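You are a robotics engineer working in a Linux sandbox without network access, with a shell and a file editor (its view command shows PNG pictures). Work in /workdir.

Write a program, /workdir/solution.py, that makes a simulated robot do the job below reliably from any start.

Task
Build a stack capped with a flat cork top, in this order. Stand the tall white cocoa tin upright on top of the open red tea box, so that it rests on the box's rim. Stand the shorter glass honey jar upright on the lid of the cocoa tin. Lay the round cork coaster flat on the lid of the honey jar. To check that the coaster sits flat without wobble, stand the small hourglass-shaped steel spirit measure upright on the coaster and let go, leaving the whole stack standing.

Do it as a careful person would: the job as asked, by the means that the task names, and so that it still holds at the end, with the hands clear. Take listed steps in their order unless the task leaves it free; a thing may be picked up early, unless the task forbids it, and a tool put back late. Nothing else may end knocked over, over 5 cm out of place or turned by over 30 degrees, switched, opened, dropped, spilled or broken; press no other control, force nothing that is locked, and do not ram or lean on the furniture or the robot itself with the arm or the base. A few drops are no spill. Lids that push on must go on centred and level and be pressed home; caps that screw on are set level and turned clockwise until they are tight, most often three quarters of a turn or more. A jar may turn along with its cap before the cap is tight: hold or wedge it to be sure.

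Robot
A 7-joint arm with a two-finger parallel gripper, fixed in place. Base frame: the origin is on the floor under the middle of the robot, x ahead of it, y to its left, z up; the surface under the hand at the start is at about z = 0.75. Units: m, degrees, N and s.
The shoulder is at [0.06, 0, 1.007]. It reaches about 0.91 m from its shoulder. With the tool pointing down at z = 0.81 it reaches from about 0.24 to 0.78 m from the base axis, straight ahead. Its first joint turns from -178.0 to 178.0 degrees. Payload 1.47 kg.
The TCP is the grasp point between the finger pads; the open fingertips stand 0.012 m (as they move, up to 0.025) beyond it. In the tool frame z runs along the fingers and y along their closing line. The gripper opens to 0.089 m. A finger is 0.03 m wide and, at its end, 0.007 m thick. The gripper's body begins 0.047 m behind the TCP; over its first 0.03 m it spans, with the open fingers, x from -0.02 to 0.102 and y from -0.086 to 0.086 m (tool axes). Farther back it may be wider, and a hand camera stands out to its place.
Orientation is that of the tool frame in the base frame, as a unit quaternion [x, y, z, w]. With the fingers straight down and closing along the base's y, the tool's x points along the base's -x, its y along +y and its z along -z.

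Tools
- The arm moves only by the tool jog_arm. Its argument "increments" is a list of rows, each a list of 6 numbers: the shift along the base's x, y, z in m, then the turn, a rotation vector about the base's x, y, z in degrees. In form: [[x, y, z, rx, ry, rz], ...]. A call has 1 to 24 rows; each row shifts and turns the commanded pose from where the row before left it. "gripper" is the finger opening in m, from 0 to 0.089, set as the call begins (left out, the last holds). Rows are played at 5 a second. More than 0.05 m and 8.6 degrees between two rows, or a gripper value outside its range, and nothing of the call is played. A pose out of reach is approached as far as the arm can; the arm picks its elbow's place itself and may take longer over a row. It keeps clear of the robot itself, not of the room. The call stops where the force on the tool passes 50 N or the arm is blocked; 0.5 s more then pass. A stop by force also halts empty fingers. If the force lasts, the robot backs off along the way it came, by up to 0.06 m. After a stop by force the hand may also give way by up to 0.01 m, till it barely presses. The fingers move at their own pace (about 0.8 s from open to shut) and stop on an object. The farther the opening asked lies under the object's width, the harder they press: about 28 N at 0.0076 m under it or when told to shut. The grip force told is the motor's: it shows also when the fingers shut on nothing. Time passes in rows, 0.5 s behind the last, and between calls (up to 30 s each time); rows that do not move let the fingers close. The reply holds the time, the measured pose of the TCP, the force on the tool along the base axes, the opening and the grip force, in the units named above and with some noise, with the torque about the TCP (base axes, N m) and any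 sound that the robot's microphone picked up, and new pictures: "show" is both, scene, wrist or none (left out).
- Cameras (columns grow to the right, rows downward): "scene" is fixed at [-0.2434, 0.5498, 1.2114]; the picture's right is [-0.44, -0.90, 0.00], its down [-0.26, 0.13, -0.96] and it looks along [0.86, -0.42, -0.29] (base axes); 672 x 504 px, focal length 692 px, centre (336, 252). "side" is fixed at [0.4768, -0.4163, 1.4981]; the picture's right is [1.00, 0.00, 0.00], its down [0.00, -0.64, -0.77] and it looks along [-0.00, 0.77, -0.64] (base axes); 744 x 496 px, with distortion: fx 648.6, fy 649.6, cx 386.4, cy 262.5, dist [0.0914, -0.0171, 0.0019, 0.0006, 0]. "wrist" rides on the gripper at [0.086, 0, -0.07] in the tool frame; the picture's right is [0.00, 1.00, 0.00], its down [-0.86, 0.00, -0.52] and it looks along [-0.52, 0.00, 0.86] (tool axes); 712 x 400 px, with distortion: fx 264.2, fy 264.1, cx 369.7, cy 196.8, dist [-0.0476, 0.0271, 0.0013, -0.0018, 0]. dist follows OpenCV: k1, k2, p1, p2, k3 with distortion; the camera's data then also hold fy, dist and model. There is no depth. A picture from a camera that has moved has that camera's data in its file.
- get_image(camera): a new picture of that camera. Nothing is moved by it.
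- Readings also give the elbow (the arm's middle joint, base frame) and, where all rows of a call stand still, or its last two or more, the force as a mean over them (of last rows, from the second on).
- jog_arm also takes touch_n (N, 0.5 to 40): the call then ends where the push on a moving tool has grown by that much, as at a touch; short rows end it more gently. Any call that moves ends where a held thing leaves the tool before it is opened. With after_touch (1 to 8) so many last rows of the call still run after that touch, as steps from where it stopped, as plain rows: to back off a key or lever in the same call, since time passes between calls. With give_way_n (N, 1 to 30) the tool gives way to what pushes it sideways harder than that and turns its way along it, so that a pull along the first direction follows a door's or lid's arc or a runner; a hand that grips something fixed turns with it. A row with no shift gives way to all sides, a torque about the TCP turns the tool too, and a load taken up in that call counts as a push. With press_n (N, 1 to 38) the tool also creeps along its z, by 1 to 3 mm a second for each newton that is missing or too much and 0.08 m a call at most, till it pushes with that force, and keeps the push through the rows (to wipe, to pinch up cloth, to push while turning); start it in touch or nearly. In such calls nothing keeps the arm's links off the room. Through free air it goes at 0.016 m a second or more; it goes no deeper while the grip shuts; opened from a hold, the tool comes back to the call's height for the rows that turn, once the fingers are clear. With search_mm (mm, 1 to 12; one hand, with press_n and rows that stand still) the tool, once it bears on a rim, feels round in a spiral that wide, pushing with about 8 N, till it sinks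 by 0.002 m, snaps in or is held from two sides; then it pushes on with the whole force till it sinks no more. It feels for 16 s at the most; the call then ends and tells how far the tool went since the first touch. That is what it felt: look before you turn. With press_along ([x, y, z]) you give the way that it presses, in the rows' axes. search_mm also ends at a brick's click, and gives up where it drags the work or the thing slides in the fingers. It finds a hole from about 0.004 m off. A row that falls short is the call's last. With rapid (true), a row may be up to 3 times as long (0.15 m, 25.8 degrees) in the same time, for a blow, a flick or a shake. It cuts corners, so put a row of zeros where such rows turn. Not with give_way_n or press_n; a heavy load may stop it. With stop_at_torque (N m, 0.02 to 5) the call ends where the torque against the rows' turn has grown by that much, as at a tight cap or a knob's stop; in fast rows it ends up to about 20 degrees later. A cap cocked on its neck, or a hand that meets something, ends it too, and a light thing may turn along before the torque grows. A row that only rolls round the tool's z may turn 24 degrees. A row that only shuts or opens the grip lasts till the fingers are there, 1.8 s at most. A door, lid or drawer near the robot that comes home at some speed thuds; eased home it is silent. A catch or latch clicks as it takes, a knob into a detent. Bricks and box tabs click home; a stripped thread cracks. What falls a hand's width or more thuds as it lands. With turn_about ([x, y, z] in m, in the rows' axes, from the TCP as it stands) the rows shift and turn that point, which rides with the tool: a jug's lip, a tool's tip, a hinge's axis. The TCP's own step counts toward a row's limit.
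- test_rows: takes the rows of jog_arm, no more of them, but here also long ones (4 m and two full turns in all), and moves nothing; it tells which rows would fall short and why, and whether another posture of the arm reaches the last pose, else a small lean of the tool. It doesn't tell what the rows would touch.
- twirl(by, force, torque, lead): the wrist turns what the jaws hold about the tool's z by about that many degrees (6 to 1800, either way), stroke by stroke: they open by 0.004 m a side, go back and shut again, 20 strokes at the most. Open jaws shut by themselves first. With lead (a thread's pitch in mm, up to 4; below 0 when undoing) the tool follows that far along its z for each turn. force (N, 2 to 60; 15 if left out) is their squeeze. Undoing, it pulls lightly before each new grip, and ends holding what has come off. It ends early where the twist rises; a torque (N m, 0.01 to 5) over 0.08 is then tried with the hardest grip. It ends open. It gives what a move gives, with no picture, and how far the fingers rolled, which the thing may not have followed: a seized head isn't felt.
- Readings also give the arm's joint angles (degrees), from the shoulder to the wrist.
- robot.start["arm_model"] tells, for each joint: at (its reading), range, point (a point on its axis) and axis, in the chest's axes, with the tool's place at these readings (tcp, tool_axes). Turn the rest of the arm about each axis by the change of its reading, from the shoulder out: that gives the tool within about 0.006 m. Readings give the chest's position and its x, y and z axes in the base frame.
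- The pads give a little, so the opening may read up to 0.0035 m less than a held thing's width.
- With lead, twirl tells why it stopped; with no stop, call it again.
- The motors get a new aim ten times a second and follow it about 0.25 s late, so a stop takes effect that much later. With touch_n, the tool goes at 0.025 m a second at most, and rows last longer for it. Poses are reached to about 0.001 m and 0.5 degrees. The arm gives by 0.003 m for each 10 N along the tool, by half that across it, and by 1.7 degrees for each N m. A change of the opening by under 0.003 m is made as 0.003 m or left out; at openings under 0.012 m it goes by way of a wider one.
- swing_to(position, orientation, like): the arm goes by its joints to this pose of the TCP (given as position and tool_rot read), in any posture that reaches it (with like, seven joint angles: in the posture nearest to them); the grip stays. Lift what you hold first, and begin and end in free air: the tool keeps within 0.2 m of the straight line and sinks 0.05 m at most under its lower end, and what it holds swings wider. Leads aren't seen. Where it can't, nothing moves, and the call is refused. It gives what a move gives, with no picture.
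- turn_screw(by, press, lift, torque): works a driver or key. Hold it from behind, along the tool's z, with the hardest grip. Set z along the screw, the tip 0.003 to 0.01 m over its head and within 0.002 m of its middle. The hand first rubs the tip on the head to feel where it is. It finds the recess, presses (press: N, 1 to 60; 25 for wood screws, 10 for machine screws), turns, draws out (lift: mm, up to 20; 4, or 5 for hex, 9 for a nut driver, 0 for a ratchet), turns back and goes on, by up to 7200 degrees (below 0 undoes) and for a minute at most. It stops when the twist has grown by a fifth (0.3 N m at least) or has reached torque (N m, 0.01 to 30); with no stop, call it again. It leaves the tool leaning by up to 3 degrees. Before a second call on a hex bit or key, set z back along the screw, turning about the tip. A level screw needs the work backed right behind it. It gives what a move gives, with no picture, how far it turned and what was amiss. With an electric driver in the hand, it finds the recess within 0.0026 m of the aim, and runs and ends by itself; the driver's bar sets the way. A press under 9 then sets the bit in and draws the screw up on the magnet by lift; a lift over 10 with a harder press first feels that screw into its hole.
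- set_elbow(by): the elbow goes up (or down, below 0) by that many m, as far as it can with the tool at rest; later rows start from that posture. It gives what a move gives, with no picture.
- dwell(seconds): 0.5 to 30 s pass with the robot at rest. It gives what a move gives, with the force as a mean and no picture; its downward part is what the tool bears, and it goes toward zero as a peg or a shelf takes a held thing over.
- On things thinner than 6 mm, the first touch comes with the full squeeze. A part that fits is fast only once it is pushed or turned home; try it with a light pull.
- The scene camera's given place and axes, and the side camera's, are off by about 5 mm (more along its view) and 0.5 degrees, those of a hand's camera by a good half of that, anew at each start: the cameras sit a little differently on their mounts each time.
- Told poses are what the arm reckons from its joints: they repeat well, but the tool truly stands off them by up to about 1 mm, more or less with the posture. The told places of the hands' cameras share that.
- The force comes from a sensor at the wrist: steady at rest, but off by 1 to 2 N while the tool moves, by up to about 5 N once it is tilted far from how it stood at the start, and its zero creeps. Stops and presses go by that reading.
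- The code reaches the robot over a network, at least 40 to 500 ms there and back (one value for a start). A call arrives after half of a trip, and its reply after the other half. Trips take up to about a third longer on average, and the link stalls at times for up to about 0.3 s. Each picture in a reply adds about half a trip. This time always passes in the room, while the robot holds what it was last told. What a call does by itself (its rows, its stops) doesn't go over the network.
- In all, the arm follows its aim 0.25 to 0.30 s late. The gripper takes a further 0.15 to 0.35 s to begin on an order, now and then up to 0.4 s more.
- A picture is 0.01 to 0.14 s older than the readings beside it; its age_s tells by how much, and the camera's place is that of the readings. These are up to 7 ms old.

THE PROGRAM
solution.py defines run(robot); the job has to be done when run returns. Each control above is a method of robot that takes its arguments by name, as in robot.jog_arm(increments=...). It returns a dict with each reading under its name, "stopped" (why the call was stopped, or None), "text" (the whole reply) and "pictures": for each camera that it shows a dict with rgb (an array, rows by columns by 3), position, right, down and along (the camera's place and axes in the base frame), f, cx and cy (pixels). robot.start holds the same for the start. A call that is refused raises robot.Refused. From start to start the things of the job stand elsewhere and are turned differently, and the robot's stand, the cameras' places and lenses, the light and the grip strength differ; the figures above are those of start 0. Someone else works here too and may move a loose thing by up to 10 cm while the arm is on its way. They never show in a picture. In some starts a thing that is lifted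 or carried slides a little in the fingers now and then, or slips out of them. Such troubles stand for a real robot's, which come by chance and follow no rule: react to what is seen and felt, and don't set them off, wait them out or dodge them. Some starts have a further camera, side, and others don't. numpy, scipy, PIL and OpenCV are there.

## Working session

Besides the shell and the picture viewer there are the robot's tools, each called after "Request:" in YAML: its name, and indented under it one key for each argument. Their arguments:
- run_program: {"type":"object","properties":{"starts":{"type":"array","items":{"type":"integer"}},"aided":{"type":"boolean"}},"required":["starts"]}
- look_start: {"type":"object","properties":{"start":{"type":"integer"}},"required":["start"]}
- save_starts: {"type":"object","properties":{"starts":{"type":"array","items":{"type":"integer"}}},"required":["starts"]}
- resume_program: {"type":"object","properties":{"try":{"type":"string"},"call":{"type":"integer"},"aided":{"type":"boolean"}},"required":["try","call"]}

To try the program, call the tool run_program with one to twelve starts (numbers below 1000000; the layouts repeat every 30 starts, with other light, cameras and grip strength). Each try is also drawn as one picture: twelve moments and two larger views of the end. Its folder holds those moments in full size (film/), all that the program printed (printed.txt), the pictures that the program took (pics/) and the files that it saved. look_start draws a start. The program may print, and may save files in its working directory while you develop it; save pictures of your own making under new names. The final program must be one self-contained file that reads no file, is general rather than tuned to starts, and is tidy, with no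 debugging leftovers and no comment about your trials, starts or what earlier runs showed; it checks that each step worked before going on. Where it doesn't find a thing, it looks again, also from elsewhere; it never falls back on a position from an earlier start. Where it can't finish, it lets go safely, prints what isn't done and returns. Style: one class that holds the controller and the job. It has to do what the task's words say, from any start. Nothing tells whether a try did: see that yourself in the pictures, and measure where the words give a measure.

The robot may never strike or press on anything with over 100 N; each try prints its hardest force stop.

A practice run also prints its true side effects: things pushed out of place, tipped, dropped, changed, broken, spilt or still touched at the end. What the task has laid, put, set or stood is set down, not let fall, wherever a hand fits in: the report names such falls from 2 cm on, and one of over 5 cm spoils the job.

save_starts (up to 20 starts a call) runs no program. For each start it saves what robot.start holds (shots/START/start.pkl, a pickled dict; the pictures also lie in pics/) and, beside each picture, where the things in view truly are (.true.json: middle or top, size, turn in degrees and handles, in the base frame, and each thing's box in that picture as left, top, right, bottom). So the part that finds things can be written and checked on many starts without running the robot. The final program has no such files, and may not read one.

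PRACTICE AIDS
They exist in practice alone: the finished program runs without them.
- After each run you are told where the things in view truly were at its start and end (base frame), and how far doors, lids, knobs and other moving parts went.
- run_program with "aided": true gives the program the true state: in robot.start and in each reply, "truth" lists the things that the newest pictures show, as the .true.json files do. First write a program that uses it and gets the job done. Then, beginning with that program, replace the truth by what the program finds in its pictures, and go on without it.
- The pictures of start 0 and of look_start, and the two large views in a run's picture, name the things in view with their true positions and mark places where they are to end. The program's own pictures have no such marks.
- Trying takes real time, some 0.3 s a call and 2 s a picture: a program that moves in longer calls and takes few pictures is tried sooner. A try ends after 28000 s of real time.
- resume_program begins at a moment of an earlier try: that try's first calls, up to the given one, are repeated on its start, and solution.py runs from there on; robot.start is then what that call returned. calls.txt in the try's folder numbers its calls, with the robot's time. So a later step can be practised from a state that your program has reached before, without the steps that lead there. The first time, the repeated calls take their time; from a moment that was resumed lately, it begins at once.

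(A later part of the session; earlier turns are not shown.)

```bash
cd /workdir && cat src/00_head.py src/10_base.py src/20_plan.py
```

```text
"""Stack a cocoa tin, a honey jar, a cork coaster and a spirit measure on a tea box."""
from collections import namedtuple
from contextlib import suppress
from types import SimpleNamespace

import cv2
import numpy as np
from scipy import ndimage
from scipy.optimize import least_squares
from scipy.spatial.transform import Rotation

TABLE = 0.75
UP = np.array([0.0, 0.0, 1.0])
OPEN = 0.089

BOX, TIN, JAR, COASTER, MEASURE = "tea box", "cocoa tin", "honey jar", "coaster", "spirit measure"
STACK = [BOX, TIN, JAR, COASTER, MEASURE]
# On its side, a tin or a jar goes by another name; its yaw then points from foot to lid.
FALLEN = {TIN: "fallen cocoa tin", JAR: "fallen honey jar"}
LYING = list(FALLEN.values())

# radius: of the top outline; skirt: how far that outline goes down; body: the widest radius;
# width, depth: the fingers' opening on it and how far under its top they hold it;
# colour: how it looks from above; proof: how well a picture has to match it, from 0 to 1.
Shape = namedtuple("Shape", "radius skirt body height width depth colour proof")
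SHAPES = {
    BOX: Shape(None, 0.0, 0.043, 0.078, None, None, "dark", 0.55),
    TIN: Shape(0.040, 0.018, 0.043, 0.129, 0.085, 0.021, "gold", 0.55),
    JAR: Shape(0.0286, 0.014, 0.035, 0.099, 0.070, 0.040, "gold", 0.55),
    COASTER: Shape(0.0495, 0.005, 0.050, 0.006, 0.006, 0.003, "cork", 0.65),
    MEASURE: Shape(0.021, 0.0, 0.022, 0.088, 0.033, 0.040, "dark", 0.72),
    FALLEN[TIN]: Shape(0.040, 0.018, 0.041, 0.129, 0.079, 0.065, "print", 0.35),
    FALLEN[JAR]: Shape(0.0286, 0.014, 0.035, 0.099, 0.070, 0.052, "honey", 0.35),
}
BOX_RIM = (0.064, 0.0255)  # half length and half width
PINCH_OPENING = 0.036  # for going over and under the coaster's edge
PINCH_REACH = 0.061  # from the TCP to the middle of the pinched coaster
HANG_DEPTH = 0.033  # from the rim down to the TCP when the measure hangs on level fingers by its flare
SHORT_LIFT = 0.08  # a lidded thing that can't be carried straight is lifted this far and then swung
SWING_COST = 6.0  # what that counts as, against the strain of straight strokes
PEDESTAL = 0.025  # radius of what the coaster lies on

# Spheres that cover the arm: last joint that moves it, x, y, z from the shoulder at zero angles, radius.
ARM_SPHERES = np.array([
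    (1, 0, 0, 0.1, 0.075), (1, 0, 0, 0.18, 0.06), (2, 0.03, 0, 0.24, 0.06),
    (2, 0.053, 0.05, 0.293, 0.06), (2, 0.053, -0.05, 0.293, 0.06),
    (3, -0.01, 0.05, 0.36, 0.06), (3, -0.01, -0.05, 0.36, 0.06), (3, -0.025, 0, 0.42, 0.05),
    (4, -0.025, 0, 0.47, 0.048), (4, -0.025, -0.01, 0.515, 0.048),
    (4, -0.025, -0.05, 0.57, 0.042), (4, -0.025, -0.05, 0.636, 0.05),
    (5, -0.025, 0.015, 0.636, 0.055), (5, -0.063, 0, 0.636, 0.05),
    (5, -0.101, 0, 0.63, 0.052), (5, -0.101, 0, 0.675, 0.046), (5, -0.101, 0, 0.715, 0.046)])
# Spheres that cover the hand: share of the opening that adds to y, x, y, z in the tool frame, radius.
HAND_SPHERES = np.array(
    [(0, -0.042, 0, -0.1, 0.032), (0, 0.087, 0, -0.083, 0.028), (0, 0.055, 0, -0.108, 0.018)]
    + [(side * share, 0, side * y, z, radius) for side in (-1, 1) for share, y, z, radius in (
        (0, 0.02, -0.135, 0.04), (0, 0.02, -0.1, 0.04), (0, 0.028, -0.068, 0.031),
        (0.35, 0.033, -0.048, 0.022), (0.5, 0.004, -0.01, 0.017), (0.5, 0.004, 0.01, 0.017))])
# Joint angles within which the arm neither stretches straight nor folds onto itself.
WORKING_RANGE = np.radians([(-175, 175), (-116, 118), (-100, 100), (28, 165), (-175, 175), (-85, 170), (-175, 175)])
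MAST = (-0.115, 0.175, 0.03)  # x, y and radius of the mast on the robot's stand

# The map of the room: its cell, its lowest corner and its cells along x, y and z.
CELL, MAP_CORNER, MAP_SIZE = 0.01, np.array([-0.3, -0.8, TABLE + 0.01]), (140, 180, 46)


class StackBuilder:
    """Controller and job. A thing's place is [x, y, z of its top, yaw]; a setback is a RuntimeError."""

    def __init__(self, robot):
        self.robot = robot
        self.setbacks = (RuntimeError, robot.Refused)
        self.reading = robot.start
        self.random = np.random.default_rng(0)
        self.load_arm(robot.start)

        position, rotation = self.pose_of(robot.start)
        self.mount = rotation.T @ (robot.start["pictures"]["wrist"]["position"] - position)
        self.sight = rotation.T @ robot.start["pictures"]["wrist"]["along"]
        self.mount_error = np.zeros(6)

        self.ground = np.moveaxis(np.indices(MAP_SIZE[:2] + (1,)), 0, -1)[:, :, 0] * CELL + MAP_CORNER
        self.free = np.zeros(MAP_SIZE, bool)
        self.table = np.ones(MAP_SIZE[:2], np.uint8)
        self.seen = np.zeros(MAP_SIZE, np.uint16)
        self.footprints = []
        self.clutter = np.full(MAP_SIZE[:2], TABLE)
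        self.room_distance = np.ones(MAP_SIZE)

        self.places = {}
        self.stacked = [BOX]
        self.held = None
        self.barred = []

    # ------------------------------------------------------------------ geometry

    @staticmethod
    def pose_of(reading):
        return np.array(reading["position"]), Rotation.from_quat(reading["tool_rot"]).as_matrix()

    @property
    def pose(self):
        return self.pose_of(self.reading)

    @property
    def joints(self):
        return np.radians(self.reading["joint angles"])

    @staticmethod
    def tool_axes(azimuth, pitch, roll=0.0):
        """Tool orientations (degrees): pitch 0 points down, 90 along the azimuth; roll 0 has the camera in front."""
        angles = np.stack(np.broadcast_arrays(azimuth, 180 - np.asarray(pitch), 180 + np.asarray(roll)), axis=-1)
        return Rotation.from_euler("ZYZ", angles, degrees=True).as_matrix()

    @staticmethod
    def turned(rotation, turn):
        return Rotation.from_rotvec(turn).as_matrix() @ rotation

    @staticmethod
    def turn_between(rotation, goal):
        return Rotation.from_matrix(goal @ np.swapaxes(rotation, -1, -2)).as_rotvec()

    def azimuth_of(self, point):
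        return np.degrees(np.arctan2(point[..., 1] - self.shoulder[1], point[..., 0] - self.shoulder[0]))

    @staticmethod
    def fingertip(opening):
        """How far the fingertips stand beyond the TCP; they advance as they shut."""
        return 0.025 - 0.013 * (opening / OPEN) ** 2.5

    @staticmethod
    def side_distance(name, place, points):
        """Level distances of points from a thing's side; the box and lying things count as rounded bars."""
        offset = points[..., :2] - place[:2]
        if name == BOX or name in LYING:
            half = 0.04 if name == BOX else SHAPES[name].height / 2 - 0.01
            along = np.array([np.cos(place[3]), np.sin(place[3])])
            offset = offset - np.clip(offset @ along, -half, half)[..., None] * along
        return np.linalg.norm(offset, axis=-1) - SHAPES[name].body

    @staticmethod
    def frame(name, place):
        """The middle of a thing's own top, and its axes: the third runs from its foot to that top."""
        if name not in LYING:
            return place[:3], np.eye(3)
        shape, along = SHAPES[name], np.array([np.cos(place[3]), np.sin(place[3]), 0])
        return place[:3] - shape.body * UP + shape.height / 2 * along, np.c_[-UP, np.cross(UP, along), along]

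    @staticmethod
    def cells(points):
        """The map's indices of points, given with or without their heights."""
        return tuple(np.clip(np.round((values - low) / CELL).astype(int), 0, size - 1)
                     for values, low, size in zip(np.moveaxis(points, -1, 0), MAP_CORNER, MAP_SIZE))

    def held_rims(self):
        """Points round the top and then round the foot of the held thing, in the tool frame."""
        shape, angle = SHAPES[self.held.name], np.linspace(0, 2 * np.pi, 24)
        ring = (shape.body + 0.003) * np.c_[np.cos(angle), np.sin(angle), 0 * angle]
        return np.r_[ring + 0.002 * UP, ring - (shape.height + 0.002) * UP] @ self.held.axes.T + self.held.top

    # ------------------------------------------------------------------ the arm's model

    def load_arm(self, start):
        model = start["arm_model"]
        chest, origin = np.array(start["chest axes"]).T, np.array(start["chest position"])
        self.model_joints = np.radians(model["at"])
        self.pivots = np.array(model["point"]) @ chest.T + origin
        self.spins = np.array(model["axis"]) @ chest.T
        self.spins /= np.linalg.norm(self.spins, axis=1, keepdims=True)
        self.model_tcp = chest @ model["tcp"] + origin
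        self.model_tool = Rotation.from_matrix(chest @ np.array(model["tool_axes"]).T).as_matrix()
        self.shoulder = self.pivots[0]

        self.sphere_links = ARM_SPHERES[:, 0].astype(int)
        turns, shifts = (part[0, self.sphere_links] for part in self.link_motions(np.zeros((1, 7))))
        self.sphere_centres = np.einsum("kji,kj->ki", turns, self.shoulder + ARM_SPHERES[:, 1:4] @ chest.T - shifts)

    def link_motions(self, joints):
        """Each link's turn and shift from the modelled posture, for many postures at once."""
        turn, shift, turns, shifts = np.eye(3), 0.0, [], []
        for angle, spin, pivot in zip((joints - self.model_joints).T, self.spins, self.pivots):
            cross, angle = np.cross(np.eye(3), spin), angle[:, None, None]
            after = turn @ (np.eye(3) + np.sin(angle) * cross + (1 - np.cos(angle)) * (cross @ cross))
            turn, shift = after, shift + (turn - after) @ pivot
            turns.append(turn)
            shifts.append(shift)
        return np.stack(turns, axis=1), np.stack(shifts, axis=1)

    def forward(self, joints):
        """The tool's positions, orientations and Jacobians in these postures."""
        turns, shifts = self.link_motions(joints)
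        position = turns[:, 6] @ self.model_tcp + shifts[:, 6]
        spins = np.einsum("nkij,kj->nki", turns, self.spins)
        pivots = np.einsum("nkij,kj->nki", turns, self.pivots) + shifts
        jacobian = np.concatenate([np.cross(spins, position[:, None] - pivots), spins], axis=2)
        return position, turns[:, 6] @ self.model_tool, jacobian.transpose(0, 2, 1)

    def inverse(self, joints, position, rotation, rounds):
        """The nearest postures that reach the poses, and whether they do."""
        for _ in range(rounds):
            now, axes, jacobian = self.forward(joints)
            error = np.c_[position - now, self.turn_between(axes, rotation)]
            transposed = jacobian.transpose(0, 2, 1)
            step = (transposed @ np.linalg.solve(jacobian @ transposed + 1e-4 * np.eye(6), error[..., None]))[..., 0]
            step /= np.maximum(1, np.abs(step).max(axis=1, keepdims=True) / 0.4)
            joints = np.clip(joints + step, *WORKING_RANGE.T)
        return joints, np.linalg.norm(error, axis=1) < 0.002

    def clearance(self, joints, opening, touching=()):
        """The least gap round the arm in each posture; the hand may meet the things named in touching."""
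        turns, shifts = self.link_motions(joints)
        arm = np.einsum("nkij,kj->nki", turns[:, self.sphere_links], self.sphere_centres) + shifts[:, self.sphere_links]
        hand = HAND_SPHERES[:, 1:] + np.outer(HAND_SPHERES[:, 0], [0, opening, 0, 0])
        if self.held:
            hand = np.r_[hand, np.c_[self.held_rims()[-24::2], np.zeros(12)]]
        links, radii = np.r_[self.sphere_links, [6] * len(hand)], np.r_[ARM_SPHERES[:, 4], hand[:, 3]]
        hand = (hand[:, :3] @ self.model_tool.T + self.model_tcp) @ turns[:, 6].transpose(0, 2, 1) + shifts[:, 6, None]
        points = np.concatenate([arm, hand], axis=1)

        gaps = np.minimum(self.room_distance[self.cells(points)], points[..., 2] - TABLE + 0.015)
        gaps = np.minimum(gaps, np.linalg.norm(points[..., :2] - MAST[:2], axis=-1) - MAST[2])
        column = np.linalg.norm(points[..., :2] - self.shoulder[:2], axis=-1)
        column = np.hypot(column, np.maximum(points[..., 2] - self.shoulder[2] - 0.05, 0)) - 0.1
        gaps = np.where(links > 3, np.minimum(gaps, column), gaps)
        for name, place in self.places.items():
            side, above = self.side_distance(name, place, points), points[..., 2] - place[2]
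            gap = np.hypot(np.maximum(side, 0), np.maximum(above, 0))
            gaps = np.where((links == 6) & (name in touching), gaps, np.minimum(gaps, gap))
        return (gaps - radii).min(axis=1)

    def strain(self, joints, opening, touching=()):
        """A cost for each posture: it grows near obstacles and joint limits, and is infinite at them."""
        gap = self.clearance(joints, opening, touching)
        margin = np.minimum(joints - WORKING_RANGE[:, 0], WORKING_RANGE[:, 1] - joints).min(axis=1)
        cost = 6 * np.maximum(1 - gap / 0.05, 0) ** 2 + 2 * np.maximum(1 - margin / 0.4, 0) ** 2
        cost += 0.3 * joints[:, 2] ** 2
        for posture in self.barred:
            cost[np.abs(joints - posture).max(axis=1) < 0.3] = np.inf
        return np.where((gap > 0.004) & (margin > 0.03), cost, np.inf)

    def postures(self, positions, rotations, seeds):
        """Postures that reach the poses, from several seeds each, and the pose that each belongs to."""
        index = np.repeat(np.arange(len(positions)), seeds)
        spread = np.radians([30, 20, 35, 20, 150, 80, 150]) * self.random.uniform(-1, 1, (len(index), 7))
        spread[::seeds] = 0
        joints = np.radians([0, 0, 0, 95, 0, 55, 0]) + spread
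        joints[:, 0] += np.radians(self.azimuth_of(positions))[index]
        joints, reached = self.inverse(joints, positions[index], rotations[index], 35)
        return joints[reached], index[reached]

    def trace(self, joints, position, rotation, opening, touching=()):
        """Follow straight strokes from postures to poses: the postures at their ends and their worst strain."""
        start, axes, _ = self.forward(joints)
        turn = self.turn_between(axes, rotation)
        length = max(np.linalg.norm(position - start, axis=1).max() / 0.03, np.linalg.norm(turn, axis=1).max() / 0.15)
        cost = np.zeros(len(joints))
        for share in np.linspace(0, 1, int(length) + 2)[1:]:
            before = joints
            joints, reached = self.inverse(joints, start + share * (position - start), self.turned(axes, share * turn), 3)
            smooth = reached & (np.abs(joints - before).max(axis=1) < 0.35)
            cost = np.maximum(cost, np.where(smooth, self.strain(joints, opening, touching), np.inf))
        return joints, cost

    # ------------------------------------------------------------------ planning

    def grip_point(self, name, place, rotation):
        """Where the TCP is when the tool, turned like this, holds the thing at this place."""
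        shape, fingers = SHAPES[name], rotation[..., 2]
        if name == COASTER:
            return place[:3] - shape.depth * UP - PINCH_REACH * fingers
        top, axes = self.frame(name, place)
        steep = np.clip(-fingers @ axes[:, 2:], 0.01, 1)
        short = 0.006 if name == FALLEN[TIN] else 0.0  # of the axis: lying, the tin would meet the palm
        palm_limit = (0.043 + short - shape.radius * np.sqrt(1 - steep ** 2)) / steep
        return top - np.minimum(shape.depth, palm_limit) * axes[:, 2] - short * fingers

    def approach_point(self, name, rotation):
        """Where the TCP ends its approach: for the coaster, with the edge just over the lower finger."""
        place, fingers = self.places[name], rotation[..., 2]
        point = self.grip_point(name, place, rotation)
        if name == COASTER:
            point = point + SHAPES[name].body * (fingers - self.levelled(rotation)[..., 2]) + 0.007 * UP
        return point

    def levelled(self, rotation):
        """These orientations, tipped so that the fingers lie level."""
        fingers = rotation[..., 2]
        axis = np.cross(fingers, UP)
        return self.turned(rotation, axis / np.linalg.norm(axis, axis=-1, keepdims=True) * np.arcsin(-fingers[..., 2:]))

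    def destination(self, name):
        """The thing's place on top of the stack."""
        return self.places[self.stacked[-1]] + [0, 0, SHAPES[name].height, 0]

    def carry_top(self, name):
        """How high the thing's top is carried, so that its foot clears all that is on its way."""
        way = np.linspace(self.places[name][:2], self.destination(name)[:2], 30)
        tops = [ndimage.maximum_filter(self.clutter, 11)[self.cells(way)].max()]
        tops += [place[2] for other, place in self.places.items()
                 if other != name and self.side_distance(other, place, way).min() < SHAPES[name].body + 0.04]
        return max(tops) + SHAPES[name].height + {COASTER: 0.08, MEASURE: 0.06}.get(name, 0.04)

    @staticmethod
    def open_width(name):
        return PINCH_OPENING if name == COASTER else OPEN

    def rate_carries(self, name, joints):
        """For postures that hold the lifted thing: the cost and the end orientation of the best way onto the stack."""
        turns = np.radians(np.arange(-160, 161, 20))
        count, opening, place = len(joints), self.open_width(name), self.destination(name)
        joints, turns = np.repeat(joints, len(turns), axis=0), np.tile(turns, count)
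        lifted, rotation, _ = self.forward(joints)
        rotation = self.turned(rotation, turns[:, None] * UP)
        goal = self.grip_point(name, place, rotation)
        joints, cost = self.trace(joints, np.c_[goal[:, :2], lifted[:, 2]], rotation, opening, [name])
        for position in (goal, goal - 0.09 * rotation[..., 2]):
            joints, more = self.trace(joints, position, rotation, opening, self.stacked + [name])
            cost = np.maximum(cost, more)
        cost = (cost + 0.15 * np.abs(turns)).reshape(count, -1)
        return cost.min(axis=1), rotation.reshape(count, -1, 3, 3)[np.arange(count), cost.argmin(axis=1)]

    def lifted_pose(self, name, position, rotation):
        """The pose in which the thing, gripped at this pose, is ready to be carried."""
        rise = self.carry_top(name) - self.places[name][2]
        return position + rise * UP, self.levelled(rotation) if name in (COASTER, MEASURE) else rotation

    def rate_lifts(self, name, joints):
        """For postures that grip the thing: the cost of lifting it and carrying it onto the stack in straight strokes."""
        if name in LYING:
            return np.full(len(joints), np.inf)
        lifted = self.lifted_pose(name, *self.forward(joints)[:2])
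        joints, cost = self.trace(joints, *lifted, self.open_width(name), [name])
        return np.maximum(cost, self.rate_carries(name, joints)[0])

    def plan_pick(self, name):
        """The best grip from which the thing also gets onto the stack: its orientation and the posture above it.

        What the pictures left unseen counts as tall at first, and as less so if that leaves no way.
        """
        for tallest in (0.3, 0.11, 0.05):
            self.update_room(tallest)
            plan = self.best_grip(name)
            if plan:
                return plan
            print("NOPLAN", tallest)  # DEBUG
        raise RuntimeError(f"no grip brings the {name} onto the stack")

    def grips(self, name):
        """Tool orientations in which a thing may be gripped, and a cost for each."""
        if name == COASTER:
            choices = np.arange(0, 360, 10), [78, 71, 64, 57], [-90, 90]
        elif name in LYING:
            choices = [-18, -9, 0, 9, 18], [100, 90, 80] + [70, 60, 50] * (name == FALLEN[JAR]), [0]
        else:
            choices = np.arange(0, 360, 15), [68, 62, 55, 48] if name == MEASURE else [0, 9, 18, 35, 50], [0]
        azimuth, pitch, roll = (choice.ravel() for choice in np.meshgrid(*choices))
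        cost = (90 - pitch) / 12 if name in (COASTER, MEASURE) else ((pitch - 70 * (name in LYING)) / 40) ** 2
        return self.frame(name, self.places[name])[1] @ self.tool_axes(azimuth, pitch, roll), cost

    def best_grip(self, name):
        rotations, bias = self.grips(name)
        points, opening = self.approach_point(name, rotations), self.open_width(name)
        joints, index = self.postures(points, rotations, 8)
        cost = self.strain(joints, opening, [name])
        keep = np.flatnonzero(np.isfinite(cost))
        if not len(keep):
            return None
        joints, index, cost = joints[keep], index[keep], cost[keep]
        point, rotation = points[index], rotations[index]

        standoff = point - self.standoff(name) * rotation[..., 2]
        above, way_in = self.trace(joints, standoff, rotation, opening, [name])
        rise = 0.14 if name == COASTER else 0.05
        above, way_down = self.trace(above, standoff + rise * UP, rotation, opening, [name])
        way_up = self.trace(joints, point + SHORT_LIFT * UP, rotation, opening, [name])[1]
        cost = np.max([cost, way_in, way_down, way_up], axis=0) + bias[index]
        cost += 0.05 * np.abs(above - self.joints).sum(axis=1)

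        order = np.argsort(cost)[:np.isfinite(cost).sum()]
        order = order[np.sort(np.unique(index[order] * 2 + (joints[order, 4] > 0), return_index=True)[1])]
        best, best_cost, swinging = None, np.inf, np.inf if name in (COASTER, MEASURE) else SWING_COST
        for first in range(0, len(order), 30):
            batch = order[first:first + 30]
            if cost[batch[0]] >= best_cost:
                break
            total = cost[batch] + np.minimum(self.rate_lifts(name, joints[batch]), swinging)
            if total.min() < best_cost:
                best, best_cost = batch[total.argmin()], total.min()
        if best is None:
            return None
        print("PLAN", name, "cost %.2f %.2f" % (best_cost, cost[best]), 0, np.degrees(np.arccos(np.clip(-rotation[best, 2, 2], -1, 1))).round().astype(int), 0, np.degrees(joints[best]).round())  # DEBUG
        return rotation[best], above[best]

    @staticmethod
    def standoff(name):
        """How far before the end of its approach the hand takes its last look."""
        return 0.04 if name == COASTER else 0.075
```

```bash
cd /workdir && cat src/30_vision.py src/40_room.py
```

```text
    # ------------------------------------------------------------------ pictures

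    def make_view(self, reading, camera="wrist"):
        """A picture with its camera's data, white-balanced on the table, and its cues."""
        shot = reading["pictures"][camera]
        view = SimpleNamespace(
            on_hand=camera == "wrist",
            axes=np.array([shot["right"], shot["down"], shot["along"]]).T,
            origin=np.array(shot["position"], float),
            focal=np.array([shot["f"], shot.get("fy", shot["f"])]),
            centre=np.array([shot["cx"], shot["cy"]]),
            dist=shot.get("dist", np.zeros(5)),
            usable=np.ones(shot["rgb"].shape[:2], np.uint8))
        if view.on_hand:
            view.position, view.rotation = self.pose_of(reading)
            view.origin = view.position + view.rotation @ self.mount
            self.mask_hand(view, reading["opening"])

        rgb = shot["rgb"].astype(np.float32)
        sample = rgb[::3, ::3][view.usable[::3, ::3] > 0]
        sample = sample[np.ptp(sample, axis=1) < 0.25 * sample.max(axis=1)]
        sample = sample[sample.mean(axis=1) >= np.percentile(sample.mean(axis=1), 40)]
        unclipped = sample[sample.max(axis=1) <= max(250, sample.max(axis=1).min())]
        white = np.median(unclipped, axis=0)
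        view.rgb = rgb / (white / white.mean() * np.median(sample))

        view.clipped = cv2.GaussianBlur(rgb.max(axis=2), (0, 0), 1.3) > 249
        self.add_cues(view, glare=rgb.min(axis=2) > 225)
        return view

    def add_cues(self, view, glare):
        """Give a view its edge directions and, for each kind of surface, how much each pixel looks like it."""
        grey = cv2.GaussianBlur(view.rgb.mean(axis=2), (0, 0), 0.8)
        gx, gy = (cv2.Sobel(grey, -1, dx, 1 - dx, scale=0.125) for dx in (1, 0))
        tensor = cv2.GaussianBlur(np.dstack([gx * gx - gy * gy, 2 * gx * gy, gx * gx + gy * gy]), (0, 0), 1.0)
        view.edges = tensor[..., :2] / (tensor[..., 2:] + 0.025 ** 2)

        hue, saturation, value = cv2.split(cv2.cvtColor(view.rgb, cv2.COLOR_RGB2HSV))
        band = self.band
        cues = {
            "glare": glare,
            "gold": np.maximum(band(hue, 34, 39, 60, 66) * band(saturation, 0.25, 0.5), 0.4 * glare),
            "cork": band(hue, 20, 26, 37, 42) * band(saturation, 0.2, 0.33, 0.62, 0.75),
            "dark": 1 - band(value, 0.45, 0.85),
            "honey": (1 - band(hue, 25, 35, 320, 340)) * band(saturation, 0.12, 0.3) * (1 - band(value, 0.6, 0.8)),
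            "print": band(np.sqrt(tensor[..., 2]), 0.01, 0.035) * (1 - band(saturation, 0.2, 0.35))}
        view.cues = {kind: np.round(255.0 * cue).astype(np.uint8) for kind, cue in cues.items()}

    def cue(self, view, kind, pixels):
        """How much a view looks like a kind of surface at these pixel places, from 0 to 1."""
        return self.sample(view.cues[kind], pixels) / np.float32(255)

    @staticmethod
    def band(values, *corners):
        """Soft test: 0 to 1 between the first two corners, back to 0 between the last two."""
        return np.interp(values, corners, (0, 1, 1, 0)[:len(corners)]).astype(np.float32)

    def mask_hand(self, view, opening):
        """Blank the fingers, the palm and the held thing in a view of the hand camera."""
        half, tip = opening / 2, self.fingertip(opening) + 0.003
        parts = [[(x, y, z) for x in (-0.03, 0.029) for y in (-0.05, 0.05) for z in (-0.047, -0.06)]]
        for side in (-1, 1):
            inner = side * (half - 0.004)
            parts.append([(x, y, z) for x in (-0.019, 0.019) for y, z in (
                (inner, tip), (inner, -0.05), (side * (half + 0.013), tip), (side * (half + 0.02), -0.05))])
            parts.append([(x, y, z) for x in (-0.019, 0.019) for y, z in (
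                (inner, -0.05), (side * (half + 0.018), tip - 0.043), (side * (half + 0.038), -0.047))])
        if self.held:
            parts.append(self.held_rims())
        for part in parts:
            pixels = np.clip(self.project(view, part @ view.rotation.T + view.position), -3000, 3000).astype(np.int32)
            cv2.fillConvexPoly(view.usable, cv2.convexHull(pixels), 0)

    def camera_pose(self, view):
        """Place and axes of a view's camera, with the hand camera's mounting error taken out."""
        if not view.on_hand:
            return view.origin, view.axes
        return (view.origin + view.axes @ self.mount_error[:3],
                view.axes @ cv2.Rodrigues(self.mount_error[3:])[0])

    def project(self, view, points):
        origin, axes = self.camera_pose(view)
        local = (points - origin) @ axes
        depth = np.maximum(local[..., 2], 1e-3)
        x, y = local[..., 0] / depth, local[..., 1] / depth
        r2 = np.minimum(x * x + y * y, 4.0)
        k1, k2, p1, p2, k3 = view.dist
        radial = 1 + r2 * (k1 + r2 * (k2 + r2 * k3))
        bent = np.stack([x * radial + 2 * p1 * x * y + p2 * (r2 + 2 * x * x),
                         y * radial + 2 * p2 * x * y + p1 * (r2 + 2 * y * y)], axis=-1)
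        return bent * view.focal + view.centre

    @staticmethod
    def sample(image, pixels):
        """The image's values at a 2-D array of pixel places; 0 outside of it."""
        return cv2.remap(image, np.clip(pixels, -9, 9000).astype(np.float32), None, cv2.INTER_LINEAR)

    # ------------------------------------------------------------------ finding things

    @staticmethod
    def outline(name, yaw=0.0):
        """Points round a thing's top, from its middle, and their outward normals."""
        if name == BOX:
            length, width = BOX_RIM
            along, across = np.linspace(-0.85, 0.85, 20) * length, np.linspace(-0.7, 0.7, 12) * width
            points = np.r_[along + 1j * width, along - 1j * width, length + 1j * across, -length + 1j * across]
            normals = np.repeat([1j, -1j, 1, -1], [20, 20, 12, 12])
        else:
            normals = np.exp(2j * np.pi * np.arange(64) / 64)
            points = SHAPES[name].radius * normals
        return [np.c_[z.real, z.imag, np.zeros(len(z))] for z in (points * np.exp(1j * yaw), normals * np.exp(1j * yaw))]

    def top_view(self, views, colour, grid):
        """Edge directions and a colour cue, averaged over the views, on a level grid of points."""
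        total, weights = np.zeros(grid.shape[:2] + (3,), np.float32), np.zeros(grid.shape[:2], np.float32)
        for view in views:
            pixels = self.project(view, grid)
            ray = grid - view.origin
            weight = cv2.erode(self.sample(view.usable, pixels), np.ones((5, 5))) * ray[..., 2] ** 2
            weight = (weight / np.sum(ray ** 2, axis=-1) ** 2).astype(np.float32)
            flat = cv2.GaussianBlur(self.sample(view.rgb, pixels), (0, 0), 0.8)
            gx, gy = (cv2.Sobel(flat, -1, dx, 1 - dx, scale=0.125) for dx in (1, 0))
            xx, yy, xy = (cv2.GaussianBlur((a * b).mean(axis=2), (0, 0), 0.8) for a, b in ((gx, gx), (gy, gy), (gx, gy)))
            energy = xx + yy + 0.035 ** 2
            layers = [(xx - yy) / energy, 2 * xy / energy, self.cue(view, colour, pixels)]
            total += np.dstack(layers) * weight[..., None]
            weights += weight
        return cv2.split(total / (weights[..., None] + 0.05))

    def search(self, name, views, centre, span, tops, step=0.002):
        """The few places within span of centre that look most like the thing, the best first."""
        half = int(0.09 / step)
        offsets = np.arange(-int(span / step) - half, int(span / step) + half + 1) * step
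        best, poses = np.zeros((len(offsets) - 2 * half,) * 2), np.zeros((len(offsets) - 2 * half,) * 2 + (2,))
        for top in tops:
            grid = np.dstack(np.meshgrid(centre[0] + offsets, centre[1] + offsets) + (np.full((len(offsets),) * 2, top),))
            cos2, sin2, cue = self.top_view(views, SHAPES[name].colour, grid)
            for yaw in np.radians(np.arange(0, 180, 5)) if name == BOX else [0.0]:
                points, normals = self.outline(name, yaw)
                turn = 2 * np.arctan2(normals[:, 1], normals[:, 0])

                def gather(field, where, weights):
                    kernel = np.zeros((2 * half + 1,) * 2, np.float32)
                    cells = np.round(where[:, :2] / step).astype(int) + half
                    np.add.at(kernel, (cells[:, 1], cells[:, 0]), weights / len(where))
                    return cv2.matchTemplate(field, kernel, cv2.TM_CCORR)

                edges = gather(cos2, points, np.cos(turn)) + gather(sin2, points, np.sin(turn))
                inside = gather(cue, np.r_[points - 0.004 * normals, 0.6 * points], 1.0)
                outside = gather(cue, points + 0.014 * normals, 1.0)
                score = np.sqrt(np.maximum(edges, 0) * np.maximum(inside - 0.5 * outside, 0))
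                poses[score > best] = top, yaw
                best = np.maximum(best, score)
        peaks = np.argwhere((best == ndimage.maximum_filter(best, half)) & (best > max(0.2, 0.5 * best.max())))
        peaks = sorted(map(tuple, peaks), key=lambda peak: -best[peak])[:4]
        print("PEAKS", name, [round(best[peak], 2).item() for peak in peaks])  # DEBUG
        return [np.r_[grid[row + half, column + half, :2], poses[row, column]] for row, column in peaks]

    def match_outline(self, name, place, view, reach):
        """Edges in a view within reach (m) of the thing's outline, and how many were looked for."""
        shape = SHAPES[name]
        points, normals = self.outline(name, place[3])
        points += place[:3]
        facing = np.sum(normals * (self.camera_pose(view)[0] - points), axis=1) > 0
        glaring = self.cue(view, "glare", self.project(view, points - 0.002 * normals)[None])[0] > 0.5
        glaring &= shape.colour == "gold"
        drop = shape.skirt * (facing & ~glaring)
        points[:, 2] -= drop
        pixels = self.project(view, points)
        tangent = self.project(view, points + 0.001 * np.cross(UP, normals)) - pixels
        across = tangent[:, ::-1] * [1, -1] / (np.linalg.norm(tangent, axis=1, keepdims=True) + 1e-9)
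        across *= np.sign(np.sum(across * (self.project(view, points + 0.001 * normals) - pixels), axis=1))[:, None]

        limit = np.clip(reach * view.focal[0] / np.linalg.norm(place[:3] - view.origin), 2, 25)
        steps = np.arange(-np.ceil(limit) - 1, np.ceil(limit) + 1.1, 0.5)
        line = pixels[:, None] + steps[:, None] * across[:, None]
        visible = self.sample(view.usable, line).min(axis=1) > 0
        mix = np.where(glaring[:, None], [0, 0, -2], [1, 1, 1] if shape.colour == "dark" else [-1.5, -0.5, 2])
        profile = np.einsum("nkc,nc->nk", self.sample(view.rgb, line), mix / 3)
        slope = ndimage.gaussian_filter1d(profile, 1.5, axis=1, order=1, mode="nearest") * 2
        peak = 1 + (slope * np.exp(-0.4 * (steps / limit) ** 2))[:, 1:-1].argmax(axis=1)
        before, at, after = (slope[np.arange(len(peak)), peak + k] for k in (-1, 0, 1))
        shift = np.clip(0.5 * (after - before) / np.maximum(2 * at - before - after, 1e-6), -1, 1)
        edge = pixels + (steps[peak] + 0.5 * shift)[:, None] * across
        good = visible & (at > 0.02)
        return SimpleNamespace(name=name, view=view, index=np.flatnonzero(good), drop=drop[good],
                               edge=edge[good], across=across[good], sought=visible.sum())

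    def misfit(self, match, place):
        """Distances (px) of the matched edges from the outline of a thing at this place."""
        points = self.outline(match.name, place[3])[0][match.index] + place[:3] - match.drop[:, None] * UP
        return np.sum((self.project(match.view, points) - match.edge) * match.across, axis=1)

    def refine(self, places, views, calibrate=False):
        """Fit things' places to the edges in the views; calibrating also fits the camera's mount."""
        names = list(places)
        first = np.concatenate([places[name] for name in names] + [np.zeros(6)] * calibrate)
        sigma = np.concatenate([
            [0.03, 0.03, (0.02 if name == COASTER else 0.001) if calibrate else 0.0001, 0.5 if name == BOX else 0.0001]
            for name in names] + [[0.003] * 3, [0.005] * 3] * calibrate)
        guess = first.copy()
        if calibrate:
            guess[-6:] = self.mount_error

        def unpack(values):
            if calibrate:
                self.mount_error = values[-6:].copy()
            return {name: values[4 * i:4 * i + 4].copy() for i, name in enumerate(names)}

        def residuals(values, matches, softness):
            now = unpack(values)
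            errors = np.concatenate([self.misfit(match, now[match.name]) for match in matches] + [[]])
            return np.r_[errors / np.sqrt(1 + np.abs(errors) / softness) ** 1.5, (values - first) / sigma]

        for reach, softness in ((0.008, 3.0), (0.004, 1.5), (0.003, 1.0)):
            matches = [self.match_outline(name, place, view, reach)
                       for name, place in unpack(guess).items() for view in views]
            matches = [match for match in matches if len(match.index) >= max(12, 0.5 * match.sought)]
            guess = least_squares(residuals, guess, x_scale=sigma, max_nfev=12, args=(matches, softness)).x
        return unpack(guess)

    def support(self, name, place, view):
        """How many outline points a view can show, and the share of them that lie on an edge."""
        match = self.match_outline(name, place, view, 0.003)
        tolerance = max(1.2, 0.0015 * view.focal[0] / np.linalg.norm(place[:3] - view.origin))
        return match.sought, np.sum(np.abs(self.misfit(match, place)) < tolerance) / max(match.sought, 1)

    def align_on_fingers(self, views):
        """Shift the hand camera's mount sideways so that the open fingers appear round the TCP."""
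        across, edges = np.arange(0.036, 0.054, 0.0002), []
        for side in (-1, 1):
            strip = np.array([[(x, side * y, 0.012) for y in across] for x in np.linspace(-0.008, 0.008, 7)])
            profiles = [self.sample(view.rgb, self.project(view, strip @ view.rotation.T + view.position)).mean(axis=(0, 2))
                        for view in views]
            edges.append(across[ndimage.gaussian_filter1d(np.median(profiles, axis=0), 2, order=1).argmin()])
        print("FINGERS", edges, self.mount_error)  # DEBUG
        if abs(sum(edges) - OPEN) < 0.004:
            self.mount_error[0] -= (edges[1] - edges[0]) / 2

    def follows_edges(self, view, pixels):
        """For each curve of pixel places: how well the edges in a view run along it, from -1 to 1."""
        chords = pixels[:, 2:] - pixels[:, :-2]
        turn = 2 * np.arctan2(chords[..., 1], chords[..., 0])
        cos2, sin2 = np.moveaxis(self.sample(view.edges, pixels[:, 1:-1]), -1, 0)
        return -np.mean(cos2 * np.cos(turn) + sin2 * np.sin(turn), axis=1)

    def find_hanging(self, view):
        """The middle of the rim and the axis of a measure hanging on the fingers, in the tool frame, and a score."""
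        x, y, z, lean = np.mgrid[-4:4.1, -1:1.1, -26:20.1, -32:33:2].reshape(4, -1, 1)
        middle = np.stack([HANG_DEPTH + x / 1000, y / 1000, z / 1000], axis=-1)
        axis = np.stack([np.cos(np.radians(lean)), 0 * lean, np.sin(np.radians(lean))], axis=-1)
        angle = np.arange(34)[:, None] * np.pi / 16
        rim = middle + SHAPES[MEASURE].radius * (np.cos(angle) * [0, 1, 0] + np.sin(angle) * np.cross(axis, [0, 1, 0]))
        score = np.concatenate([self.follows_edges(view, self.project(view, part @ view.rotation.T + view.position))
                                for part in np.array_split(rim, 12)])
        best = score.argmax()
        return middle[best, 0], axis[best, 0], score[best]

    def on_lying(self, view, name, places, offsets, radius, angles):
        """Pixels on a lying thing at each place: at offsets along it and angles (degrees) from the line of sight."""
        along = np.c_[np.cos(places[:, 3]), np.sin(places[:, 3]), 0 * places[:, 3]][:, None]
        middle = places[:, None, :3] - SHAPES[name].body * UP
        across = np.cross(along, view.origin - middle)
        across /= np.linalg.norm(across, axis=-1, keepdims=True)
        offset, angle = np.reshape(np.meshgrid(offsets, np.radians(angles)), (2, -1, 1))
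        outward = np.cos(angle) * np.cross(across, along) + np.sin(angle) * across
        return self.project(view, middle + offset * along + radius * outward)

    def rate_lying(self, name, places, views):
        """How much the views look like the thing lying at each place: by its lid, its body and its edges."""
        shape, front, sides = SHAPES[name], [-65, -45, -20, 20, 45, 65], [-90, 90]
        half, lid, body = shape.height / 2, shape.radius, shape.width / 2 - 0.0015
        on_lid, on_body = half - shape.skirt * np.array([0.8, 0.25]), np.linspace(0.012 - half, half - 0.025, 5)
        patches = [(0, "gold", 1.0, on_lid, lid, front), (0, "gold", -0.5, half - 1.5 * shape.skirt, lid, front),
                   (0, "gold", -0.5, on_lid, lid + 0.007, sides),
                   (1, shape.colour, 1.0, on_body, body - 0.002, [-60, -25, 25, 60]),
                   (1, shape.colour, -1.0, on_body[:-1], body + 0.008, sides)]
        edges = [(np.linspace(0.005 - half, half - 0.037, 10), body, side) for side in sides]
        edges += [(*rim, np.arange(-84, 85, 14)) for rim in ((half, lid), (half - shape.skirt, lid), (0.002 - half, body))]

        total, weights = np.zeros((3, len(places))), 0.5
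        for view in views:
            shown = self.sample(view.usable, self.on_lying(view, name, places, [0.01 - half, 0, half], lid, [-80, 80]))
            weight = shown.min(axis=1) / np.sum((places[:, :3] - view.origin) ** 2, axis=1)
            if not weight.any():
                continue
            for part, kind, share, *patch in patches:
                total[part] += weight * share * self.cue(view, kind, self.on_lying(view, name, places, *patch)).mean(axis=1)
            for edge in edges:
                total[2] += weight * self.follows_edges(view, self.on_lying(view, name, places, *edge)) / len(edges)
            weights = weights + weight
        return np.cbrt(np.prod(np.maximum(total / weights, 0), axis=0))

    def fit_lying(self, name, views, guesses):
        """The best place of a lying thing at or near one of these guesses, and its score."""
        steps = np.mgrid[-3:4, -3:4, 0:1, -3:4].reshape(4, -1).T * [0.004, 0.004, 0, 0.1]
        for scale in (1, 0.4, 0.15, 0):
            scores = self.rate_lying(name, guesses, views)
            guesses = guesses[scores.argmax()] + scale * steps
        print("FALLEN", name, guesses[0].round(4), scores.max().round(2))  # DEBUG
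        return guesses[0], scores.max()

    # ------------------------------------------------------------------ the room

    def carve(self, view):
        """Mark as free all that lies between a view's camera and bare table; in glare only wide areas count."""
        smooth = cv2.GaussianBlur(view.rgb, (0, 0), 1.3)
        grey = smooth.mean(axis=2)
        slope = np.hypot(*(cv2.Sobel(smooth, -1, dx, 1 - dx, scale=0.125) for dx in (0, 1))).max(axis=2)
        plain = (np.ptp(smooth, axis=2) < 0.09 * grey) & (slope < 0.026) & (grey > 0.35) & (view.usable > 0)
        plain = self.wide_parts(plain & ~view.clipped, 13) | self.wide_parts(plain, 61)
        bare = self.largest_part(plain)
        for level in range(MAP_SIZE[2]):
            pixels = self.project(view, self.ground + level * CELL * UP)
            self.free[..., level] |= self.sample(bare, pixels) > 0
            self.seen[..., level] += self.sample(view.usable, pixels)

    @staticmethod
    def wide_parts(mask, width):
        disc = cv2.getStructuringElement(cv2.MORPH_ELLIPSE, (width, width))
        return cv2.morphologyEx(mask.astype(np.uint8), cv2.MORPH_OPEN, disc, borderValue=0)

    @staticmethod
    def largest_part(mask):
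        labels = ndimage.label(mask)[0]
        return (labels == 1 + np.bincount(labels.ravel(), minlength=2)[1:].argmax()).astype(np.uint8)

    @staticmethod
    def hull_of(mask):
        return cv2.fillConvexPoly(np.zeros_like(mask), cv2.convexHull(cv2.findNonZero(mask)), 1)

    def update_room(self, tallest=0.3):
        """Heights of the clutter, and distances from it and from all that lies beyond the table."""
        ground, levels = self.ground, MAP_CORNER[2] + CELL * np.arange(MAP_SIZE[2])
        table = self.largest_part(self.free[..., 0])
        if not table.any():
            raise RuntimeError("the table is not in view")
        room = self.hull_of(table | (np.linalg.norm(ground[..., :2] - self.shoulder[:2], axis=-1) < 0.3))
        self.table = self.hull_of(table)
        covered = cv2.erode(self.table, np.ones((7, 7))) > table
        for name, place in self.footprints:
            covered &= self.side_distance(name, place, ground) > 0.025

        rooted = np.cumprod(~self.free, axis=2, dtype=bool)
        loose = ~self.free & (self.seen > 1) & (levels < TABLE + 0.17)
        heights = np.where(rooted | loose, levels, TABLE).max(axis=2)
        self.clutter = ndimage.grey_opening(np.where(covered, np.minimum(heights, TABLE + tallest), TABLE), 3)
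        solid = (levels <= self.clutter[..., None]) | (room == 0)[..., None]
        self.room_distance = ndimage.distance_transform_edt(~solid) * CELL
```

```bash
cd /workdir && cat src/50_motion.py src/60_look.py
```

```text
    # ------------------------------------------------------------------ moving

    def jog(self, rows, **options):
        """Play rows; gives why they were stopped, if they were."""
        self.reading = self.robot.jog_arm(increments=np.asarray(rows, float).tolist(), **options)
        self.check_hold()
        return self.reading["stopped"]

    def check_hold(self):
        """When the fingers close further on a held thing, let them settle and tell what has become of it."""
        held = self.held
        if not held or abs(self.reading["opening"] - held.opening) < min(0.004, held.opening / 2):
            return
        self.reading = self.robot.dwell(seconds=1)
        if self.reading["opening"] < held.opening / 2:
            self.held = None
            raise RuntimeError(f"the {held.name} slipped out of the fingers")
        held.opening = self.reading["opening"]
        raise RuntimeError(f"the {held.name} shifted in the fingers")

        self.jog(np.zeros((4, 6)), gripper=opening)

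    def look(self):
        self.jog(np.zeros((1, 6)), show="wrist")
        return self.make_view(self.reading)

    def move(self, position, rotation=None, stride=0.035, **options):
        """A straight stroke through free air that starts and ends softly."""
        start, axes = self.pose
        turn = np.zeros(3) if rotation is None else np.degrees(self.turn_between(axes, rotation))
        count = 2 + int(1.5 * max(np.linalg.norm(position - start) / stride, np.linalg.norm(turn) / 8))
        time = np.linspace(0, 1, count + 1)
        rows = np.outer(np.diff(3 * time ** 2 - 2 * time ** 3), np.r_[position - start, turn])
        for part in np.array_split(rows, -(-count // 24)):
            if self.jog(part, **options):
                raise RuntimeError(f"the arm was stopped ({self.reading['stopped']})")
        if np.linalg.norm(self.pose[0] - position) > 0.006:
            raise RuntimeError("the arm fell short of its aim")

    def probe(self, position, rotation, stride):
        """A slow stroke among things. At a touch the hand goes back, and its posture is barred from later plans."""
        start = self.pose
        try:
            self.move(position, rotation, stride, touch_n=4)
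        except RuntimeError:
            self.barred.append(self.joints)
            self.move(*start)
            raise

    def feel(self, position, stride):
        """Creep toward a position; True if the tool touched something on the way."""
        shift = position - self.pose[0]
        count = 1 + int(np.linalg.norm(shift) / stride)
        rows = np.tile(np.r_[shift / count, 0, 0, 0], (count, 1))
        return any(self.jog(part, touch_n=3) for part in np.array_split(rows, -(-count // 24)))

    def travel(self, goal):
        """Go by the joints to a posture, by way of another where that keeps farther from things.

        False if there is no way; the posture is then barred from later plans.
        """
        refusals = 0
        for _ in range(3):
            start, opening = self.joints, self.reading["opening"]
            detours = self.random.normal(size=(200, 7)) * np.linspace(0, 0.6, 200)[:, None]
            vias = np.clip((start + goal) / 2 + detours, *WORKING_RANGE.T)
            paths = np.concatenate([np.linspace(start, vias, 12, axis=1), np.linspace(vias, goal, 12, axis=1)], axis=1)
            gaps = self.clearance(paths.reshape(-1, 7), opening).reshape(len(vias), -1)
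            least = min(0.015, gaps[0, 0] - 0.005, gaps[0, -1] - 0.005)
            cost = 10 * np.max(np.maximum(1 - gaps / min(0.05, gaps[0, 0], gaps[0, -1]), 0) ** 2, axis=1)
            cost += np.linalg.norm(detours, axis=1)
            cost[gaps.min(axis=1) < least] = np.inf
            cost[:40 * refusals] = np.inf
            print("TRAVEL", cost.argmin(), round(cost.min(), 2), gaps[cost.argmin()].min().round(3), np.degrees(goal).round())  # DEBUG
            if not np.isfinite(cost.min()):
                continue
            corners = [start, goal] if cost.argmin() == 0 else [start, vias[cost.argmin()], goal]
            try:
                for begin, end in zip(corners, corners[1:]):
                    for joints in np.linspace(begin, end, 2 + int(np.abs(end - begin)[:6].max() / 0.9))[1:]:
                        self.swing(joints)
                return True
            except self.robot.Refused:
                print("REFUSED")  # DEBUG
                refusals += 1
        self.barred.append(goal)
        print("BARRED")  # DEBUG
        return False

    def swing(self, joints):
        position, rotation, _ = self.forward(joints[None])
        self.reading = self.robot.swing_to(position=position[0].tolist(), like=np.degrees(joints).tolist(),
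                                           orientation=Rotation.from_matrix(rotation[0]).as_quat().tolist())
        self.check_hold()
        if self.reading["stopped"]:
            raise RuntimeError(f"the arm was stopped ({self.reading['stopped']})")

    def reach(self, positions, rotations):
        """Travel to the easiest of these poses; False if none can be reached safely."""
        joints, _ = self.postures(positions, rotations, 6)
        for _ in range(3 if len(joints) else 0):
            strain = self.strain(joints, self.reading["opening"])
            cost = np.where(strain < 3, strain, np.inf) + 0.2 * np.abs(joints - self.joints).sum(axis=1)
            if np.isfinite(cost.min()) and self.travel(joints[cost.argmin()]):
                return True
        return False

    # ------------------------------------------------------------------ looking

    def overlook(self, first_azimuth):
        """Views from three arcs above the table, as far as the table is seen to go."""
        azimuth, radius, pitch = np.array([(first_azimuth + turn, *arc) for turn in range(-120, 121, 30)
                                           for arc in ((0.33, 22), (0.46, 26), (0.62, 35))]).T
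        positions = np.c_[radius * np.cos(np.radians(azimuth)), radius * np.sin(np.radians(azimuth)), 0 * radius]
        positions += [*self.shoulder[:2], max([TABLE + 0.4] + [place[2] + 0.12 for place in self.places.values()])]
        rotations, waiting, views = self.tool_axes(azimuth, pitch), list(range(len(positions))), []
        while True:
            waiting.sort(key=lambda spot: np.linalg.norm(positions[spot] - self.pose[0]))
            near_table = ndimage.maximum_filter(self.table, 9)
            spot = next((spot for spot in waiting if near_table[self.cells(positions[spot, :2])]
                         and self.reach(positions[[spot]], rotations[[spot]])), None)
            if spot is None:
                return views
            waiting.remove(spot)
            views.append(self.look())
            self.carve(views[-1])
            self.update_room()

    def candidates(self, name, views):
        """Places on the table where the views may show the thing; the coaster may lie on something."""
        shape = SHAPES[name]
        if name not in LYING:
            tops = TABLE + shape.height + (np.arange(0, 0.12, 0.01) if name == COASTER else np.zeros(1))
            return self.search(name, views, self.shoulder + [0.35, 0.1, 0], 0.65, tops, 0.003)

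        grid = self.ground * [1, 1, 0] + (TABLE + 2 * shape.body) * UP
        gold = self.top_view(views, "gold", grid - 0.02 * UP)[2] * ndimage.maximum_filter(self.table, 11)
        for other, place in self.places.items():
            gold *= self.side_distance(other, place, grid) > 0
        lids, arm = grid.reshape(-1, 3)[np.argsort(-gold.ravel())[:200]], (shape.height - shape.skirt) / 2
        guesses = [np.r_[lid - arm * np.array([np.cos(yaw), np.sin(yaw), 0]), yaw]
                   for lid in lids for yaw in np.radians(np.arange(0, 360, 15))]
        place, score = self.fit_lying(name, views, np.array(guesses))
        return [place] if score > shape.proof / 2 else []

    def survey(self):
        """Map the clutter, find all things and calibrate the hand camera on them."""
        self.set_grip(OPEN)
        views = self.overlook(self.azimuth_of(self.pose[0]))
        found = {name: self.candidates(name, views) for name in STACK}
        places = self.refine({name: places[0] for name, places in found.items() if places}, views, calibrate=True)
        self.align_on_fingers(views)
        for name, place in places.items():
            if name != COASTER:
                place[2] = TABLE + SHAPES[name].height
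            shares = sorted(share for sought, share in (self.support(name, place, view) for view in views) if sought > 30)
            print("SURVEY", len(views), name, place.round(4), np.round(shares[-3:], 2))  # DEBUG
            if len(shares) > 1 and shares[-2] > SHAPES[name].proof:
                self.note(name, place)
        for name in STACK:
            if name not in self.places:
                self.find(name, views)

    def find(self, name, views=()):
        """Seek a thing all over the table and confirm it from close above; gives the name that it was found under."""
        self.places.pop(name, None)
        self.set_grip(OPEN)
        for attempt in range(2):
            if attempt or not views:
                views = self.overlook(self.azimuth_of(self.pose[0]) + 15 * attempt)
            for sought in [name, FALLEN[name]] if name in FALLEN else [name]:
                for guess in self.candidates(sought, views):
                    place = self.spot(sought, self.look(), guess, 0.02) if self.look_down_on(guess) else None
                    if place is not None:
                        self.note(sought, place)
                        return sought
        raise RuntimeError(f"the {name} cannot be found")

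    def look_down_on(self, place):
        """Bring the hand camera over a place; False if it cannot get there."""
        azimuth, pitch, height = (part.ravel() for part in np.meshgrid(np.arange(0, 360, 30), [20, 35, 50], [0.22, 0.3]))
        rotations = self.tool_axes(azimuth, pitch)
        sight = rotations @ self.sight
        return self.reach(place[:3] - height[:, None] * sight - rotations @ self.mount, rotations)

    def note(self, name, place):
        print("NOTE", name, place.round(4), "t", self.reading["time"])  # DEBUG
        self.places[name] = place
        self.footprints.append((name, place))

    def spot(self, name, view, known, span, slack=0.0):
        """The thing's place within span of a known one, or None; a sighting within slack confirms the known one."""
        if name in LYING:
            steps = np.mgrid[-8:9, -8:9, 0:1, -2:3].reshape(4, -1).T * [0.008, 0.008, 0, 0.2]
            place, score = self.fit_lying(name, [view], known + steps)
            return place if score > SHAPES[name].proof else None
        shape, best, best_share, enough = SHAPES[name], None, 0.0, False
        for searching in (False, True):
            for guess in self.search(name, [view], known, span, [known[2]])[:2] if searching else [known]:
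                place = self.refine({name: guess}, [view])[name]
                sought, share = self.support(name, place, view)
                print("SPOT", name, ((place - known) * 1000).round(1), sought, round(share, 2), "searched" * searching)  # DEBUG
                if sought >= 12 and share > best_share:
                    best, best_share, enough = place, share, sought >= (36 if name == BOX else 22)
            if best_share > 0.8:
                break
        if not enough:
            return None
        if np.linalg.norm(best[:2] - known[:2]) < slack:
            return known if best_share > shape.proof * (0.55 if shape.colour == "gold" else 1) else None
        return best if best_share > shape.proof else None

    def locate(self, name, span=0.13, slack=0.0):
        """Bring a thing's place up to date, from here or else from nearby; gives how far it has moved, or None."""
        before, stands = self.places[name], []
        while True:
            view = self.look()
            place = self.spot(name, view, before, span, slack)
            if place is not None:
                if name in self.stacked and np.linalg.norm(place[:2] - before[:2]) > 0.015:
                    for below in self.stacked[:-1]:
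                        self.note(below, self.places[below] + (place - before) * [1, 1, 0, 0])
                self.note(name, place)
                return np.linalg.norm(place[:2] - before[:2])
            stands.append(view.position)
            if len(stands) > 3 or not self.step_aside(name, view, stands):
                return None

    def step_aside(self, name, view, stands):
        """Shift the hand, away from where it has stood, till its camera sees round the thing's place."""
        steps = np.linspace(-0.16, 0.16, 9)
        positions = stands[0] + np.stack(np.meshgrid(steps, steps, [0.0, 0.06]), axis=-1).reshape(-1, 3)
        points, normals = self.outline(name, self.places[name][3])
        points = np.r_[points, points + 0.03 * normals] + self.places[name][:3]
        visible = self.sample(view.usable, self.project(view, points - (positions - view.position)[:, None])).mean(axis=1)
        joints = np.tile(self.joints, (len(positions), 1))
        cost = self.trace(joints, positions, view.rotation, self.reading["opening"], [name])[1]
        cost += 15 * (1 - visible) + 10 * np.linalg.norm(positions - stands[0], axis=1)
        cost[np.linalg.norm(positions[:, None] - stands, axis=2).min(axis=1) < 0.07] = np.inf
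        if np.isfinite(cost.min()):
            self.move(positions[cost.argmin()])
        return np.isfinite(cost.min())
```

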